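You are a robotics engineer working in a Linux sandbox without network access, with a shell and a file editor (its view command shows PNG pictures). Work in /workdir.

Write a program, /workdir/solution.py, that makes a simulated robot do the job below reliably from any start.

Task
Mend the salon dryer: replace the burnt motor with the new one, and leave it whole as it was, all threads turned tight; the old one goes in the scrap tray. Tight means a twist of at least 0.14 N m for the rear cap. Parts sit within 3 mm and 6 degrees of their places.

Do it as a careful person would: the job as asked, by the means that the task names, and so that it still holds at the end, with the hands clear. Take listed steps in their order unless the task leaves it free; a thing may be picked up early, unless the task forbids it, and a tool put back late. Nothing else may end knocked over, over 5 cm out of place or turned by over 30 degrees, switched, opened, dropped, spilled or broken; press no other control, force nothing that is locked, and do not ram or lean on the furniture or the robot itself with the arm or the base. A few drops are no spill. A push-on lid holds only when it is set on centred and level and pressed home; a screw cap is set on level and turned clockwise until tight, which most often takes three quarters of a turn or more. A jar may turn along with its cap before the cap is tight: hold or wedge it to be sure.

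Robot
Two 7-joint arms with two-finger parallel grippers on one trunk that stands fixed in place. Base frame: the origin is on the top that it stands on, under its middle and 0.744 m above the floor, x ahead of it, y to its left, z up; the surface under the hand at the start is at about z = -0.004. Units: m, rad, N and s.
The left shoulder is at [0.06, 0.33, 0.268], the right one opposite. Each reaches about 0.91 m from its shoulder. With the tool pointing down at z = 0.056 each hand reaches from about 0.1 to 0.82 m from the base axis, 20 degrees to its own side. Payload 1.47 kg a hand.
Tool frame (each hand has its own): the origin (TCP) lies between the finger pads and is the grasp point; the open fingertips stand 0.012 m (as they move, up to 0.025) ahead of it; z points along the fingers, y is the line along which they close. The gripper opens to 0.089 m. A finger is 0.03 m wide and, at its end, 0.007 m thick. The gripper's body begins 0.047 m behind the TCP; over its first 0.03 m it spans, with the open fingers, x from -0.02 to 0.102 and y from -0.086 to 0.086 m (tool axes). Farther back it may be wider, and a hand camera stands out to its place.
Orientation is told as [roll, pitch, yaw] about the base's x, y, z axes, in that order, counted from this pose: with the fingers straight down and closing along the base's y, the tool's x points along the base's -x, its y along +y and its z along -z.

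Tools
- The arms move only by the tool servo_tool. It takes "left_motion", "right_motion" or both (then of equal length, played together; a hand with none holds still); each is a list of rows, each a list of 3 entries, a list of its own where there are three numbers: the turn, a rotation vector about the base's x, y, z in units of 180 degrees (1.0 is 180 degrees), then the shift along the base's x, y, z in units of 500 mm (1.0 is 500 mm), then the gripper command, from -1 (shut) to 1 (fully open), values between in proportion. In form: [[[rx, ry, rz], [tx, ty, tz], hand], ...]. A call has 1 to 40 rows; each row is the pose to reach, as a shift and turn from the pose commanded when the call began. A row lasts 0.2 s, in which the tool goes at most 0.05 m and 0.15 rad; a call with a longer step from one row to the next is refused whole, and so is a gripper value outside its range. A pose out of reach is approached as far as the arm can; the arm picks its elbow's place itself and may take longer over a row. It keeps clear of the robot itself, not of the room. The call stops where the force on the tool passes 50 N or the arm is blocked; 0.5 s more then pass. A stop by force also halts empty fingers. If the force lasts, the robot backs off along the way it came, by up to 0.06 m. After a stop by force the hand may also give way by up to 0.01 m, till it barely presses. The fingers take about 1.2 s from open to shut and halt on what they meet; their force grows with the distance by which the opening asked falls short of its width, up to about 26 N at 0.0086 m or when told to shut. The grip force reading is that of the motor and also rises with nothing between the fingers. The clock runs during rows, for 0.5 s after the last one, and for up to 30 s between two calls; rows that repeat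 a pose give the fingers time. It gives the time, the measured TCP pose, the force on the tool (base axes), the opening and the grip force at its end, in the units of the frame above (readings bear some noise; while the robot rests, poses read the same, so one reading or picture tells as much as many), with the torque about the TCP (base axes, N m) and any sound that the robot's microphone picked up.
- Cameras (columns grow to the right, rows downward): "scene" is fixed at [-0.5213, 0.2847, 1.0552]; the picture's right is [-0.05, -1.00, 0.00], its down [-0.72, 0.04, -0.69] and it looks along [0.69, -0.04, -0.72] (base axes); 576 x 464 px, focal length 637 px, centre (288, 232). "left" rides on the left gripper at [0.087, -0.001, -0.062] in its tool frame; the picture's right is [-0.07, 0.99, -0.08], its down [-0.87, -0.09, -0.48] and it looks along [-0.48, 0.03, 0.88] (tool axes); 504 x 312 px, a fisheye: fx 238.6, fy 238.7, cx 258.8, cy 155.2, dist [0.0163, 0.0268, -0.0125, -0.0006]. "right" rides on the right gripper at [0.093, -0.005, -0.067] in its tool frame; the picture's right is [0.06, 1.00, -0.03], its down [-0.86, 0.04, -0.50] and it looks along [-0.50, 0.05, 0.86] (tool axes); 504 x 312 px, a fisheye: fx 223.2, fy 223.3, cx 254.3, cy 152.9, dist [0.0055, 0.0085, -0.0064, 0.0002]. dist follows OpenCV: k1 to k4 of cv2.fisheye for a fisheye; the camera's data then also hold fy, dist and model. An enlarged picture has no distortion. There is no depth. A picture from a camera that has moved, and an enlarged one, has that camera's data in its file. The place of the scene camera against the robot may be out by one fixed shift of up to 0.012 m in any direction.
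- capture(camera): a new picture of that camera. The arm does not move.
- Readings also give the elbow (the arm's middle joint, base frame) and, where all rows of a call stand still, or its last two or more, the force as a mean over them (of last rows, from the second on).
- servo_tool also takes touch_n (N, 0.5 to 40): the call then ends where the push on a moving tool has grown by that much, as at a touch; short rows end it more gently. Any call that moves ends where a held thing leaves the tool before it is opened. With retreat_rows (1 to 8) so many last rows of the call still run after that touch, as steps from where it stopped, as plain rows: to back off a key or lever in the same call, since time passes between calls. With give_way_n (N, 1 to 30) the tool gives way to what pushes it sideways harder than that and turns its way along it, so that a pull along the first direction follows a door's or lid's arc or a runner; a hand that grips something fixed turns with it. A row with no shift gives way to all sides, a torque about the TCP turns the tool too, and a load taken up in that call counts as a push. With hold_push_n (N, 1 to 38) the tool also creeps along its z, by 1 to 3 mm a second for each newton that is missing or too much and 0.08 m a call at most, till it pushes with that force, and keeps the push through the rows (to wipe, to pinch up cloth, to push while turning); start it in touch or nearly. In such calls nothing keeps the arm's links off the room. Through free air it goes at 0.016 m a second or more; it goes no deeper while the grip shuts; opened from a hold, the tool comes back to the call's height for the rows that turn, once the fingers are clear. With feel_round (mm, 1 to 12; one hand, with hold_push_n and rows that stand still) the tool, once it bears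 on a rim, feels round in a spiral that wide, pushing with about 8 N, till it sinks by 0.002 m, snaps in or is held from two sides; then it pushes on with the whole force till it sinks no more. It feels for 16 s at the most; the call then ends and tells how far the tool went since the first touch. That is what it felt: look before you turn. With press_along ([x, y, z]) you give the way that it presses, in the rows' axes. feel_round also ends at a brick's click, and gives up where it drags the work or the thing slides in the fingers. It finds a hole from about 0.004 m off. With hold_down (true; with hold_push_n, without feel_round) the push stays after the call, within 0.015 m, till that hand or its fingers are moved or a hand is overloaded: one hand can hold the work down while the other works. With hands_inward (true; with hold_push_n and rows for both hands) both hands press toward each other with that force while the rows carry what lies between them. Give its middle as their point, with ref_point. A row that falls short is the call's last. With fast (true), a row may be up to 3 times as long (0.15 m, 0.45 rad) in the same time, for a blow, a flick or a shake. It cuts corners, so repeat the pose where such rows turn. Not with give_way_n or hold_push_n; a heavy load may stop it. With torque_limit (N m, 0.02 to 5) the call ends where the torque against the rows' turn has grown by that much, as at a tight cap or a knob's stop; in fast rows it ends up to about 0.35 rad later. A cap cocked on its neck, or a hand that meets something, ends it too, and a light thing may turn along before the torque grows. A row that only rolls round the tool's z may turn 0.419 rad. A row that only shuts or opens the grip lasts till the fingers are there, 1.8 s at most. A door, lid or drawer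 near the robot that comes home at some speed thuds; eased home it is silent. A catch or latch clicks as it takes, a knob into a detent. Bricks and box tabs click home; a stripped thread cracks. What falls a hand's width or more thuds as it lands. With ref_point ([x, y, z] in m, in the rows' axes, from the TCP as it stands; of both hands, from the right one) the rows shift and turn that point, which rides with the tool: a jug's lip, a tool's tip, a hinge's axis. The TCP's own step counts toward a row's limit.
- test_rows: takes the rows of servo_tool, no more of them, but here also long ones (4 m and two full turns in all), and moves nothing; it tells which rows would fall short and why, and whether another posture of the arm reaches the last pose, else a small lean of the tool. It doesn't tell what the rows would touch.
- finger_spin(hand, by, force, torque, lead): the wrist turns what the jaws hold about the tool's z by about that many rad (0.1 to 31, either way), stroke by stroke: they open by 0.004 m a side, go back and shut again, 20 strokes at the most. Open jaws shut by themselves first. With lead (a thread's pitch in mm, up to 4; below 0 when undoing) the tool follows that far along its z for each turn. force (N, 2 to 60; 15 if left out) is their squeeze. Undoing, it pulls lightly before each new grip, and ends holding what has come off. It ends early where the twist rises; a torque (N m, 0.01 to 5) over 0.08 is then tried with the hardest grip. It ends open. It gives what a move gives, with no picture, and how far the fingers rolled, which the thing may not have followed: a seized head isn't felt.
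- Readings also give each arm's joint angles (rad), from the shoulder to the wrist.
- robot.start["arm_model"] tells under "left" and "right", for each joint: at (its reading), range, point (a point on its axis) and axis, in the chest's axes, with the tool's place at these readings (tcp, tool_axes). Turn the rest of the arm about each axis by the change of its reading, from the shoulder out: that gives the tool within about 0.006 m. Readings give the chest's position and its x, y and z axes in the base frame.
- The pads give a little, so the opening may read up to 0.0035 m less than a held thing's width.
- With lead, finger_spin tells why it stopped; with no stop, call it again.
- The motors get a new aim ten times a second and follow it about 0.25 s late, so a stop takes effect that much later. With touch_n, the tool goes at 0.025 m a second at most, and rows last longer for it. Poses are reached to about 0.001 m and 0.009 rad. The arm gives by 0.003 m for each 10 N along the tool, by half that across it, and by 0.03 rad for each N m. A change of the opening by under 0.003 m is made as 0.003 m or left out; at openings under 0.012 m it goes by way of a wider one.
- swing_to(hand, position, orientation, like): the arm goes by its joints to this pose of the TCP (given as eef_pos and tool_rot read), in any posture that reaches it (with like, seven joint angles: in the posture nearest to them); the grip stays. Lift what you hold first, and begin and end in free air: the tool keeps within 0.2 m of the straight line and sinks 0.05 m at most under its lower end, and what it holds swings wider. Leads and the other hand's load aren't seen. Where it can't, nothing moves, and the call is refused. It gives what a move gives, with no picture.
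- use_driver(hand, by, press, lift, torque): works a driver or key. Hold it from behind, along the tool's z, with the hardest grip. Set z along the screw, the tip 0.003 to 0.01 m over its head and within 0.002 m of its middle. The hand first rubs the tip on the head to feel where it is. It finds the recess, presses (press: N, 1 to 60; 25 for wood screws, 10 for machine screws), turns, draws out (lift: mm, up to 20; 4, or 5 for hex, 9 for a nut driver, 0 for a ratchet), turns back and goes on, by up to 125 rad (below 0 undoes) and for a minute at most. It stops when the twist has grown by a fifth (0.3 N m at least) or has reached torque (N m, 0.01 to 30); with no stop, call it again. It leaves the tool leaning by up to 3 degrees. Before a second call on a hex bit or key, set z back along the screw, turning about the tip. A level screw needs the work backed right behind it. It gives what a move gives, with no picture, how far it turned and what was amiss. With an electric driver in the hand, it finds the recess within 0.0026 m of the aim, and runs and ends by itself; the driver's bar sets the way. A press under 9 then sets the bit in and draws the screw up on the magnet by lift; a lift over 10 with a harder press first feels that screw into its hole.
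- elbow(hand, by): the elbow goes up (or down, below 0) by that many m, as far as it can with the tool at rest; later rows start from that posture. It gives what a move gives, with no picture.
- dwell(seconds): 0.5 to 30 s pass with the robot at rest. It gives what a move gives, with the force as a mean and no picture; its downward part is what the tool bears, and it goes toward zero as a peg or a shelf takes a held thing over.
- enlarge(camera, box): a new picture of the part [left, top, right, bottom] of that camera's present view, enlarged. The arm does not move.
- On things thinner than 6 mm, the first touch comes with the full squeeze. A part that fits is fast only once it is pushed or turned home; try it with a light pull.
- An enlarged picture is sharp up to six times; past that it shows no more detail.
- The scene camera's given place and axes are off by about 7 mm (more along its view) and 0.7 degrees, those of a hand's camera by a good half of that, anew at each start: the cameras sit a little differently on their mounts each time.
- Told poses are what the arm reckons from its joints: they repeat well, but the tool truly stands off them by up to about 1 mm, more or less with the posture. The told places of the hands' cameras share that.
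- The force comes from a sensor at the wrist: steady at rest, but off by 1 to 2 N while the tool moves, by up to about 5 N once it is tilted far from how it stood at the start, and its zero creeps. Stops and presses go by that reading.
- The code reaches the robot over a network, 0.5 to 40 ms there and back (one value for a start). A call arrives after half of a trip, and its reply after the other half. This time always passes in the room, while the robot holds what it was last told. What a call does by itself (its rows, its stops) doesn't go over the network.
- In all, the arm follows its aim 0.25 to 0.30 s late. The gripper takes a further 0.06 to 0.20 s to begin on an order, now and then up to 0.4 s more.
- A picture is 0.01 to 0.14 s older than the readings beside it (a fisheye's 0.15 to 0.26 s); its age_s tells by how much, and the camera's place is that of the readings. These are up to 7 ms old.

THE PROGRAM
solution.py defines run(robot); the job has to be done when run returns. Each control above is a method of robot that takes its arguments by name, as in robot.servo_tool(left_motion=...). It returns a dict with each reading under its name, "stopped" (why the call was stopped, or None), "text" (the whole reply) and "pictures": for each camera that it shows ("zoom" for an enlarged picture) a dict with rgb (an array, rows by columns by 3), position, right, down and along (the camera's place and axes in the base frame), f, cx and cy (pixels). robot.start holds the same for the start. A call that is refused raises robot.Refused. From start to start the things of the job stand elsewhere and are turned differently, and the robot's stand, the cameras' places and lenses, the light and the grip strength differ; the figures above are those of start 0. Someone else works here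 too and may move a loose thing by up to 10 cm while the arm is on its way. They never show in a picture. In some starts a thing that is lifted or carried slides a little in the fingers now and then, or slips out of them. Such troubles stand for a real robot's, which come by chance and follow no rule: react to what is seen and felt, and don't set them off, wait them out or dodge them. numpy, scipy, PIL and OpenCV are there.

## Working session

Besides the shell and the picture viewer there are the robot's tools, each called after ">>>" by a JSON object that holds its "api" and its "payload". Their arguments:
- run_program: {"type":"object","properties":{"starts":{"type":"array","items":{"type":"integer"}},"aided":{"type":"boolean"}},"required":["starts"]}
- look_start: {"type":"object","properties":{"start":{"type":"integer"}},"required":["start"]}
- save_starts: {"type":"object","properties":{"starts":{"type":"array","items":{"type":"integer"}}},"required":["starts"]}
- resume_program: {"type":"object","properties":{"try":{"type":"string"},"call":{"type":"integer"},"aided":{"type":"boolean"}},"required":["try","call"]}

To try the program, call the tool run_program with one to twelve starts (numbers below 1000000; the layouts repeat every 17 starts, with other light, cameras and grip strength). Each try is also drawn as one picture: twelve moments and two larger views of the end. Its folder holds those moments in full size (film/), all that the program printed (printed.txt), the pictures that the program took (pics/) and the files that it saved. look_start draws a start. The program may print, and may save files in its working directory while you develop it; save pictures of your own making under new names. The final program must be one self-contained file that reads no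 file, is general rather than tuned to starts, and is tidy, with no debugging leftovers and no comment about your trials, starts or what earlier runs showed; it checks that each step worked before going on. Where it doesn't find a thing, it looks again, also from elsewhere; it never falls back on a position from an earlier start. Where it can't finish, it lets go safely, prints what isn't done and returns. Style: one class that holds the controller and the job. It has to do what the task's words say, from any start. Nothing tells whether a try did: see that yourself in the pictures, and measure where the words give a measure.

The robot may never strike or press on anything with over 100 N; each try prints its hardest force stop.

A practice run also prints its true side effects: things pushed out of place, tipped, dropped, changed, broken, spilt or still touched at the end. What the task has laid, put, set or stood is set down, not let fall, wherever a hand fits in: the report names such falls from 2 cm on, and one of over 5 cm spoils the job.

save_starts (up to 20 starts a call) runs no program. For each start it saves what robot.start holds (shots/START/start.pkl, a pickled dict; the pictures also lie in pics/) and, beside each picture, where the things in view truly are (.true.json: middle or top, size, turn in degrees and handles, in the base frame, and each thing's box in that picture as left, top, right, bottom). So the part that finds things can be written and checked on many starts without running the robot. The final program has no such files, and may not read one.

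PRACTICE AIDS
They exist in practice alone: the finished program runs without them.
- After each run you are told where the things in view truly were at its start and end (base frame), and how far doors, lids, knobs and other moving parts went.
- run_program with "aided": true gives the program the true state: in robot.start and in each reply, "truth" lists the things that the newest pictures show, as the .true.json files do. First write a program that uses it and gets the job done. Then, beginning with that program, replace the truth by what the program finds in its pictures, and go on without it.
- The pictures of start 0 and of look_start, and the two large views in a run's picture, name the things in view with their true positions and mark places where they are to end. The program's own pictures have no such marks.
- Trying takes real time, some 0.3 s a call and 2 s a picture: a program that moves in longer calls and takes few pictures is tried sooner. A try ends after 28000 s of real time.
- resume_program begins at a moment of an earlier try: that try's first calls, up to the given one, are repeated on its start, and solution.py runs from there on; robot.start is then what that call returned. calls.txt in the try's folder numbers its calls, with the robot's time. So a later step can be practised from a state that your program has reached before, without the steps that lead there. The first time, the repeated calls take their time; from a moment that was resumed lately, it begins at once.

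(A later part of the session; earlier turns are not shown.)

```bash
        bare = np.sum([bare_table(picture, self.map_at(0), middle) for picture in pictures], axis=0)
        patches, _ = ndimage.label(ndimage.binary_opening(bare > 0, iterations=2))
        table = patches == 1 + np.bincount(patches[middle], minlength=2)[1:].argmax()
        cells = 0.09 / grid_step(self.map)
        self.bench = ndimage.distance_transform_edt(ndimage.distance_transform_edt(~table) <= cells) > cells
        self.free = table & (bare > 1)
        self.axis = self.search_dryer(pictures)
        self.calibrate()
        self.handle = find_handle(pictures, at_height(self.axis, self.table + HANDLE_TOP - 0.015))
        self.tray = next(filter(None, (self.tray_in(picture) for picture in pictures)), None) or self.search_tray()

    def lookouts(self, near=None):
        """Visit the places from which the table is looked over, the nearest first."""
        wanted = bearing((self.aim["left"][0] if near is None else near) - self.shoulder("left"))
        for azimuths in (SURVEY, (0.9, 0.0, -0.7, -1.15)):
            for azimuth in sorted(azimuths, key=lambda a: abs(a - wanted)):
                try:
                    self.go_to_lookout(azimuth)
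                except Setback:
                    if self.state["stopped"]:
                        raise
                    continue
                yield self.photo()

    def search_dryer(self, pictures):
        """The cap's top. The leaflet shows one too, but not in one place in all pictures."""
        grid = self.map_at(CAP.seat)
        fine = level_grid(grid.mean(axis=(0, 1)), 0.56, 0.002)
        inland = ndimage.distance_transform_edt(self.bench) * grid_step(grid) > 0.035
        scores = np.mean([ndimage.maximum_filter(top_scores(picture, CAP, fine), 7)[::2, ::2]
                          for picture in pictures], axis=0)
        for _ in self.lookouts():
            for guess in peaks(scores * inland, grid, 0.2, 0.04, 3):
                top = self.sight(CAP, guess, 0.03)
                if top is not None:
                    return top
        raise Stuck("the dryer is not to be seen")

    def search_part(self, part, near):
        """Look closely at every small thing on the table until the part turns up."""
        r = span(level_grid(0.0, 0.06, grid_step(self.map)))
        for picture in self.lookouts(near):
            clutter = ~bare_table(picture, self.map_at(part.height / 2), self.free)
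            scores = window_mean(clutter, r < 0.024) - window_mean(clutter, (r > 0.04) & (r < 0.06))
            for guess in peaks(scores * self.bench, self.map_at(part.height * self.scale), 0.2, 0.06, 7):
                top = self.sight(part, guess, 0.06)
                if top is not None:
                    return top
        raise Stuck(f"the {part.name} is not to be seen standing on the table")

    def tray_in(self, picture):
        return find_tray(picture, level_grid(self.map_at(TRAY_RIM - 0.003).mean(axis=(0, 1)), 0.45, 0.002))

    def search_tray(self):
        for picture in self.lookouts():
            tray = self.tray_in(picture)
            if tray:
                return tray
        raise Stuck("the scrap tray is not to be seen")

    def feel_top(self, lowest):
        """The height of what lies under the shut fingertips; None if nothing does above lowest."""
        self.grip("left", 0.0)
        touched = self.lower("left", lowest + FINGERTIP, 3)
        return self.pose("left")[0][2] - FINGERTIP if touched else None

    def calibrate(self):
        """Find the dryer's axis and the camera's true mount together: see the cap's badge
        from several sides and heights, and feel how high it is."""
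        yaw, views = self.mid_yaw("left", self.axis), []

        def view():
            picture = self.photo(self.axis, 0.045)
            top = find_top(picture, CAP, self.axis, 0.025)
            if top is not None:
                views.append((self.in_tool_frame(picture), self.pose("left"), project(picture, top)))

        def misfit(guess):
            errors = [(project(self.placed(picture, pose, guess[2:]), at_height(guess, self.axis[2])) - pixel)
                      / picture["f"] for picture, pose, pixel in views]
            return np.r_[np.ravel(errors) / 0.002, guess[2:5] / 0.008, guess[5:] / 0.004]

        self.swing("left", self.axis + 0.17 * UP, tool_axes(yaw))
        view()
        for roll in (-2.1, 2.1, 0.0):
            self.swing("left", self.axis + 0.06 * UP, tool_axes(yaw + roll))
            view()
        top = self.feel_top(self.axis[2] - 0.03)
        if top is None:
            raise Stuck("the rear cap is not where it was seen")
        self.axis = at_height(self.axis, top)
        self.move("left", self.axis + 0.032 * UP)
        self.grip("left", FULL_GAP)
        self.move("left", self.axis + 0.018 * UP)
        view()
        self.rise("left")
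        if len(views) < 4:
            raise Stuck("the rear cap does not show clearly")
        fit = least_squares(misfit, np.r_[self.axis[:2], self.mount], x_scale=0.001)
        self.axis, self.mount = at_height(fit.x, top), fit.x[2:]
        self.table = top - CAP.seat

    def measure_table(self):
        """Feel the table's height; the cap's height over it gives the parts' size."""
        spot = self.free_spot()
        self.move_clear("left", spot + 0.045 * UP)
        table = self.feel_top(self.table - 0.015)
        self.rise("left")
        if table is None or abs(table - self.table) > 0.014:
            raise Setback("the table was not felt where it should be")
        self.table, self.scale = table, (self.axis[2] - table) / CAP.seat

    def free_spot(self):
        """Go over a bare spot of the table, away from the handle; gives that spot."""
        for _ in range(TRIES):
            grid = self.map_at(0)
            room = ndimage.distance_transform_edt(self.free) * grid_step(grid)
            for top in self.places.values():
                room = np.minimum(room, span(grid - top) - 0.03)
            out = span(grid - self.shoulder("left"))
            usable = ((out > 0.21) & (out < 0.5) & (grid[..., 0] > 0.1) & (span(grid - self.axis) > 0.13)
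                      & (ndimage.distance_transform_edt(self.bench) * grid_step(grid) > 0.09)
                      & ((grid - self.axis) @ heading(self.handle) < -0.06))
            merit = 10 * np.minimum(room, 0.07) - span(grid - self.axis)
            spot = grid[np.unravel_index(np.where(usable, merit, -9).argmax(), merit.shape)]
            self.reach_for(spot + 0.025 * UP, 0.07, leans=(0.0,))
            bare = bare_table(self.photo(), grid, self.free & (span(grid - spot) < 0.15))
            taken = ~bare & (span(grid - spot) < 0.045)
            if taken.sum() < 12:
                return spot
            self.free &= ~taken
        raise Setback("no bare spot was found on the table")

    # -------------------------------------------------------------- handling

    def seat(self, part):
        return at_height(self.axis, self.table + part.seat * self.scale)

    def work_yaw(self):
        """The left hand's yaw at the dryer: the camera away from the handle, if the wrist can."""
        middle = self.mid_yaw("left", self.axis)
        return middle + np.clip((self.handle - middle + np.pi) % (2 * np.pi) - np.pi, -2.6, 2.6)

    def open_round(self, part):
        self.held = None
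        self.grip("left", part.width * self.scale + 0.016)

    def squeeze(self, part):
        self.grip("left", 0.0)
        if abs(self.state["left_finger_gap"] - part.width * self.scale) > 0.006:
            raise Setback(f"the fingers did not close on the {part.name}")

    def grasp(self, part, top, yaw, lean=0.0):
        """Take hold of a part from just above it, and note how it sits in the hand."""
        self.open_round(part)
        self.move_clear("left", top + (part.grip + 0.012 * abs(lean)) * UP, tool_axes(yaw, lean))
        self.squeeze(part)
        position, axes = self.pose("left")
        self.held, self.held_top, self.held_lean = part, axes.T @ (top - position) * [1, 0, 1], lean

    def check_held(self):
        if self.state["left_finger_gap"] < self.held.width * self.scale - 0.008:
            raise Setback(f"the {self.held.name} slipped out of the fingers")

    def pick_up(self, part):
        """Find a part on the table, wherever it is by now, and lift it."""
        top = near = self.places.pop(part, None)
        self.open_round(part)
        for _ in range(TRIES):
            guess = self.search_part(part, near) if top is None else top
            yaw, lean = self.reach_for(guess + part.grip * UP, self.gap["left"])
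            top = self.sight(part, guess, 0.11)
            if top is None or span(top - guess) > 0.012:
                continue
            self.move_clear("left", top + HOVER * UP, tool_axes(yaw, lean))
            top = self.sight(part, top, 0.012)
            if top is not None:
                break
        else:
            raise Setback(f"the {part.name} is not where it was seen")
        self.places[part] = top
        self.grasp(part, top, yaw, lean)
        ring = fit_level_ring(self.photo(top, 0.035), part, top)
        self.held_ring = ring[1] if ring else part.ring * self.scale
        self.rise("left")
        self.check_held()

    def look_in_hand(self):
        """Measure how the held part sits in the fingers, since it may have slid."""
        part, (position, axes) = self.held, self.pose("left")
        picture = self.in_tool_frame(self.photo(position + axes @ self.held_top, 0.04))
        top, lean, share = max((fit_held_ring(picture, part, self.held_top + sunk * UP, self.held_lean, self.held_ring)
                                for sunk in np.arange(-0.003, 0.013, 0.003)), key=lambda fit: fit[2])
        if share < 0.6:
            raise Setback(f"the {part.name} does not show clearly in the fingers")
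        self.held_top, self.held_lean = top, lean

    def put_down(self, spot, axes):
        """Lower the held part onto a spot under the hand and let go once it bears."""
        part = self.held
        self.check_held()
        top = spot + part.height * self.scale * UP
        target = top - axes @ self.held_top
        self.places[part] = top
        self.move_clear("left", target + 0.025 * UP, axes)
        if not self.lower("left", target[2] - 0.01, 4):
            raise Setback(f"nothing was felt under the {part.name}")
        self.open_round(part)
        self.rise("left")

    def put_aside(self):
        spot = self.free_spot()
        self.put_down(spot, self.aim["left"][1])

    def top_on_dryer(self, part):
        """Feel for the part on the dryer's axis; gives its top, or None if it is not there."""
        seat = self.seat(part)
        self.go_over(seat, self.work_yaw())
        self.move_clear("left", seat + (part.height + FINGERTIP + 0.005) * UP)
        top = self.feel_top(seat[2] - 0.003)
        self.servo("left", 0.012 * UP)
        return None if top is None else at_height(seat, top)

    def hold_dryer(self):
        """Press the handle into its stand with the right hand, which leans away from the left."""
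        tip = at_height(self.axis + HOLD_POINT * heading(self.handle), self.table + HANDLE_TOP * self.scale)
        away = bearing(heading(self.handle) + 2 * heading(self.mid_yaw("right", tip)))
        axes = turn(0.45 * heading(away + np.pi / 2)) @ tool_axes(away + np.pi / 2)
        target = tip - FINGERTIP * axes[:, 2]
        self.grip("right", 0.0)
        self.swing("right", target + 0.3 * UP, axes)
        self.move_clear("right", target + 0.02 * UP)
        if not self.lower("right", target[2] - 0.012, 5):
            raise Setback("the right hand did not feel the handle")
        self.servo("right", rest=8, hold_push_n=10, hold_down=True, press_along=[0, 0, -1])

    def release_dryer(self):
        if self.aim["right"][0][2] < 0.5:
            self.park_right()

    def roll(self, angle, **options):
        """Turn the left hand about the dryer's axis; above zero undoes the cap."""
        return self.servo("left", spin=angle * UP, **options)

    def grasp_cap(self, top, roll):
        """Grip the cap on the dryer, with the wrist rolled so far from its middle."""
        yaw = self.mid_yaw("left", top) + roll
        self.open_round(CAP)
        self.move("left", at_height(self.aim["left"][0], max(self.aim["left"][0][2], top[2] + HOVER)))
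        self.swing("left", top + HOVER * UP, tool_axes(yaw))
        self.grasp(CAP, top, yaw)

    def unscrew_cap(self, top):
        """Undo the cap stroke by stroke until it lifts freely."""
        climb = THREAD_PITCH * self.scale * STROKE / (2 * np.pi) * UP
        self.grasp_cap(top, -STROKE / 2)
        for stroke in range(8):
            self.roll(STROKE, shift=climb)
            if stroke >= 2:
                self.servo("left", rest=2)
                before = self.state["left_ft_force"][2]
                snagged = self.servo("left", 0.005 * UP, pace=0.002, rest=3, touch_n=6)
                if not snagged and self.state["left_ft_force"][2] > -1.5:
                    return
                self.servo("left", -0.005 * UP, pace=0.002, touch_n=6)
            self.grip("left", CAP.width * self.scale + 0.014)
            self.roll(-STROKE, spin_pace=0.4)
            self.squeeze(CAP)
        raise Stuck("the rear cap does not come off")

    def insert(self):
        """Lower the held part into its place on the dryer and let go of it there."""
        part, yaw = self.held, self.work_yaw()
        seat = self.seat(part)
        self.go_over(seat, yaw)
        for nudge in (0 * UP, 0 * UP, *(0.0018 * heading(yaw + np.pi * np.array([0, 1, 0.5, 1.5])))):
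            self.check_held()
            self.look_in_hand()
            axes = tool_axes(yaw, self.held_lean)
            home = seat + nudge - axes @ self.held_top
            clear = home + (part.height * self.scale + 0.002) * UP
            self.move_clear("left", clear, axes)
            self.lower("left", home[2] - 0.004, 5 if part is CAP else 10)
            if self.pose("left")[0][2] < home[2] + part.entered:
                self.open_round(part)
                self.move("left", at_height(self.aim["left"][0], seat[2] + HOVER + 0.01))
                return
            self.move("left", clear)
        raise Setback(f"the {part.name} does not enter its place")

    # --------------------------------------------------------------- the job

    def remove_cap(self):
        top = self.top_on_dryer(CAP)
        if top is not None:
            self.unscrew_cap(top)
            self.rise("left")
            self.put_aside()

    def pull_out(self, part):
        """Pull a part straight off the held dryer. Tells whether it was there."""
        if self.aim["right"][0][2] > 0.5:
            self.hold_dryer()
        top = self.top_on_dryer(part)
        if top is None:
            return False
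        self.grasp(part, top, self.work_yaw())
        self.servo("left", 0.04 * UP, pace=0.002)
        self.check_held()
        self.rise("left")
        return True

    def remove_filter(self):
        if self.pull_out(FILTER):
            self.put_aside()

    def scrap_old_motor(self):
        if not self.pull_out(OLD_MOTOR):
            self.release_dryer()
            self.pick_up(OLD_MOTOR)
        for _ in range(TRIES):
            middle = self.tray[0]
            out = middle - self.shoulder("left")
            spot = at_height(middle + np.clip(0.19 - span(out), 0, 0.015) * heading(bearing(out)),
                             self.table + TRAY_FLOOR)
            way = self.reach_for(spot + (OLD_MOTOR.height + OLD_MOTOR.grip) * UP, 0.055, leans=(0.0, 0.1, 0.2, 0.3))
            self.release_dryer()
            self.tray = self.tray_in(self.photo()) or self.search_tray()
            if span(self.tray[0] - middle) < 0.008:
                break
        else:
            raise Setback("the scrap tray is not where it was seen")
        self.put_down(spot, tool_axes(*way))
        top, tray = self.sight(OLD_MOTOR, self.places[OLD_MOTOR], 0.05), self.tray_in(self.photo())
        if top is None or tray is None or span(top - tray[0]) > tray[1]:
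            raise Setback("the burnt motor is not seen in the scrap tray")

    def fit(self, part, force):
        """Put a push-fit part in and press it home with the fingertips on its rim."""
        seat = self.seat(part)
        self.pick_up(part)
        self.insert()
        self.places.pop(part)
        self.swing("left", seat + (HOVER + 0.01) * UP, tool_axes(self.work_yaw()))
        self.grip("left", part.width * self.scale - 0.015)
        pressed = self.lower("left", seat[2] + FINGERTIP - 0.015, force)
        proud = self.pose("left")[0][2] - FINGERTIP - seat[2]
        self.move("left", seat + HOVER * UP)
        top = self.sight(part, seat, 0.012)
        self.rise("left")
        if not pressed or top is None or span(top - seat) > 0.002:
            raise Setback(f"the {part.name} does not sit in its place")

    def fit_motor(self):
        self.fit(NEW_MOTOR, 25)

    def fit_filter(self):
        self.fit(FILTER, 12)

    def fit_cap(self):
        self.pick_up(CAP)
        self.insert()
        self.places.pop(CAP)
        self.grasp_cap(self.seat(CAP) + 0.003 * UP, STROKE / 2)
        rolled = 0.0
        for _ in range(24):
            if rolled > STROKE - 0.01:
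                self.grip("left", CAP.width * self.scale + 0.014)
                self.roll(rolled, spin_pace=0.4)
                self.squeeze(CAP)
                rolled = 0.0
            rolled += STROKE / 4
            if self.roll(-STROKE / 4, hold_push_n=4, torque_limit=0.12):
                break
        self.grasp_cap(self.seat(CAP), 1.0)
        for _ in range(40):
            self.roll(-0.05, rest=3)
            if self.state["left_ft_torque"][2] > TIGHT:
                break
        else:
            raise Setback("the rear cap does not get tight")
        self.open_round(CAP)
        self.rise("left")

    def recover(self):
        """After a setback: free the left hand and bring it up."""
        if self.held and self.state["left_finger_gap"] > 0.02:
            self.put_aside()
        self.held = None
        self.rise("left")

    def attempt(self, step):
        for _ in range(TRIES):
            try:
                return step()
            except Setback as setback:
                reason = setback
                print(f"Setback: {reason}")
                self.recover()
        raise Stuck(reason)

    def run(self):
        steps = [("find the dryer", self.survey), ("measure the table", self.measure_table),
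                 ("take off the rear cap", self.remove_cap), ("take off the lint filter", self.remove_filter),
                 ("put the burnt motor in the scrap tray", self.scrap_old_motor),
                 ("fit the new motor", self.fit_motor), ("fit the lint filter", self.fit_filter),
                 ("screw the rear cap tight", self.fit_cap)]
        for index, (_, step) in enumerate(steps):
            try:
                self.attempt(step)
            except (Stuck, Setback) as reason:
                print(f"Stopped: {reason}. Not done: {'; '.join(name for name, _ in steps[index:])}.")
                return
        print("The dryer is mended.")


def run(robot):
    DryerRepair(robot).run()
E
cat > dev/debug.py <<'E'


# ---- development logging
import functools, pickle, sys, traceback
np.set_printoptions(precision=4, suppress=True, linewidth=220)
class Spy:
    def __init__(s, robot): s._r = robot; s.start = robot.start; s.Refused = robot.Refused; s.T = {}; s.n = 0
    def __getattr__(s, name):
        f = getattr(s._r, name)
        def g(**kw):
            s.n += 1
            try: r = f(**kw)
            except s.Refused as e: print('   REFUSED', name, str(e)[:200]); raise
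            for t in r.get('truth', []): s.T[t['name']] = t
            if name in ('servo_tool', 'swing_to'):
                h = kw.get('hand') or ('left' if 'left_motion' in kw else 'right')
                who = '<'.join([f.name for f in traceback.extract_stack()[:-1] if f.name not in ('w', 'servo', 'move')][:-4:-1])
                extra = [l[:150] for l in r['text'].split('\n') if not l.startswith(('left_', 'right_', 'chest', 'time')) and 'joints allow' not in l]
                extra = ['TOUCH' if 'as much as was asked' in e else e for e in extra]
                print(f"  {s.n} {r['time']} {h[0]} {who} p{np.round(np.array(r[h+'_eef_pos'])*1000,1)} r{r[h+'_tool_rot']} F{r[h+'_ft_force']} Tz{r[h+'_ft_torque'][2]} g{r[h+'_finger_gap']}", *extra)
            if name == 'test_rows' and 'every' not in r['text']: print('   TEST', r['text'][:200])
            return r
        return g
def _truth(self, part):
    t = self.robot.T.get(part.name)
    return '' if t is None else f"TRUE {t['centre']} top {t['foot_top_z'][1]} tilt {t['tilt']} yaw {t['yaw']}"
def _wrap(name, after):
    f = getattr(DryerRepair, name)
    @functools.wraps(f)
    def w(self, *a, **k):
        r = f(self, *a, **k); after(self, r, *a); return r
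    setattr(DryerRepair, name, w)
PICS = []
_wrap('photo', lambda s, r, *a: PICS.append(dict(pic=r, args=a, pose=s.pose('left'), T=dict(s.robot.T), n=s.robot.n, table=s.table, scale=s.scale, held=(s.held and s.held.name, s.held_top, s.held_lean, s.held_ring), who=[f.name for f in traceback.extract_stack() if f.name != 'w'][-6:-1])))
_wrap('sight', lambda s, r, part, g, *a: print('SIGHT', part.name, g, '->', r, _truth(s, part)))
_wrap('calibrate', lambda s, r: print('CALIB', s.axis, s.mount, _truth(s, CAP)))
_wrap('measure_table', lambda s, r: print('TABLE', round(s.table, 4), round(s.scale, 3), 'handle', np.degrees(s.handle), 'tray', s.tray))
_wrap('reach_for', lambda s, r, t, *a: print('REACH', t, np.array(r) - [s.mid_yaw('left', t), 0]))
_wrap('pick_up', lambda s, r, p: print('PICKED', p.name, s.held_top, s.held_lean, s.held_ring, s.pose('left')[0] + s.pose('left')[1] @ s.held_top, _truth(s, p)))
_wrap('look_in_hand', lambda s, r: print('INHAND', s.held.name, s.held_top, round(s.held_lean, 3), s.pose('left')[0] + s.pose('left')[1] @ s.held_top, _truth(s, s.held)))
_wrap('top_on_dryer', lambda s, r, p: print('FELT', p.name, r, s.seat(p), _truth(s, p)))
_wrap('open_round', lambda s, r, p: s.robot.T and print('   open', p.name, _truth(s, p)))
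def run(robot):
    job = DryerRepair(Spy(robot))
    try: job.run()
    except Exception: print(traceback.format_exc())
    finally:
        pickle.dump(PICS, open('pics.pkl', 'wb'))
        print(' ' * 1600)
E
cat > mk.sh <<'E'
cat src/main.py dev/debug.py "$@" > solution.py; python -c "import ast;ast.parse(open('solution.py').read())"
E
sh mk.sh
```

```text
      1 the commanded pose is n []
      1 the commanded pose is now the measured one
      9 the commanded pose now lies on the row
turn [  0.1   0.2 116.3] [-1.1, 0.9, -0.2] [0.0, 0.05, -0.16] : the torque grew by the amount asked; the commanded pose is n []
```

>>> {"api": "run_program", "payload": {"starts": [3], "aided": true}}

```text
start 3: the program ran to its end; ended at 423 s after 232 calls; force stops 0; side effects: none; picture: runs/018_start3/film.png
truly, at the start (base frame, m): new motor middle [0.226, 0.195, 0.014], turned 29.0 degrees; lint filter middle [0.356, 0.145, 0.109], turned -128.0 degrees; rear cap middle [0.356, 0.145, 0.108], turned -10.0 degrees; scrap top [0.274, 0.311, -0.003], turned -120.0 degrees; leaflet middle [0.514, -0.002, 0.131], turned -139.0 degrees; salon dryer middle [0.309, 0.085, 0.048], turned -128.0 degrees; scrap tray middle [0.274, 0.311, 0.005], turned -120.0 degrees
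truly, at the end (base frame, m): new motor middle [0.356, 0.144, 0.093], turned 180.0 degrees; lint filter middle [0.357, 0.144, 0.109], turned -129.0 degrees; rear cap middle [0.356, 0.144, 0.107], turned 152.0 degrees; burnt motor middle [0.276, 0.312, 0.018], turned 172.0 degrees; scrap top [0.274, 0.311, -0.003], turned -120.0 degrees; salon dryer middle [0.308, 0.085, 0.048], turned -129.0 degrees; leaflet middle [0.514, -0.002, 0.131], turned -139.0 degrees; scrap tray middle [0.274, 0.311, 0.005], turned -120.0 degrees
 226 415.6 l roll<fit_cap<attempt p[356.5 145.1 123.3] r[-0.003, -0.002, -2.744] F[0.5, -0.9, -1.0] Tz0.17 g0.0547
  227 416.9 l roll<fit_cap<attempt p[356.7 144.5 123.5] r[-0.003, -0.002, -2.794] F[0.6, -1.4, -1.3] Tz0.23 g0.0547
  228 418.3 l roll<fit_cap<attempt p[356.5 144.6 123.5] r[-0.002, 0.0, -2.843] F[0.4, -0.8, -1.1] Tz0.21 g0.0547
  229 419.7 l roll<fit_cap<attempt p[356.7 144.5 123.5] r[-0.003, -0.002, -2.892] F[0.3, -1.3, -0.9] Tz0.22 g0.0547
  230 421.0 l roll<fit_cap<attempt p[356.8 144.4 123.5] r[-0.003, 0.0, -2.934] F[0.7, -2.0, -1.4] Tz0.64 g0.0547
  231 422.2 l grip<open_round<fit_cap p[356.2 144.8 123.7] r[-0.004, 0.0, -2.951] F[-0.4, -0.3, -1.0] Tz-0.01 g0.0699
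   open rear cap TRUE [0.356, 0.144, 0.107] top 0.125 tilt 0 yaw 152.0
  232 423.3 l rise<fit_cap<attempt p[355.5 144.9 214.3] r[-0.002, 0.002, -2.951] F[0.1, -0.5, -1.0] Tz-0.01 g0.0699
The dryer is mended.
```

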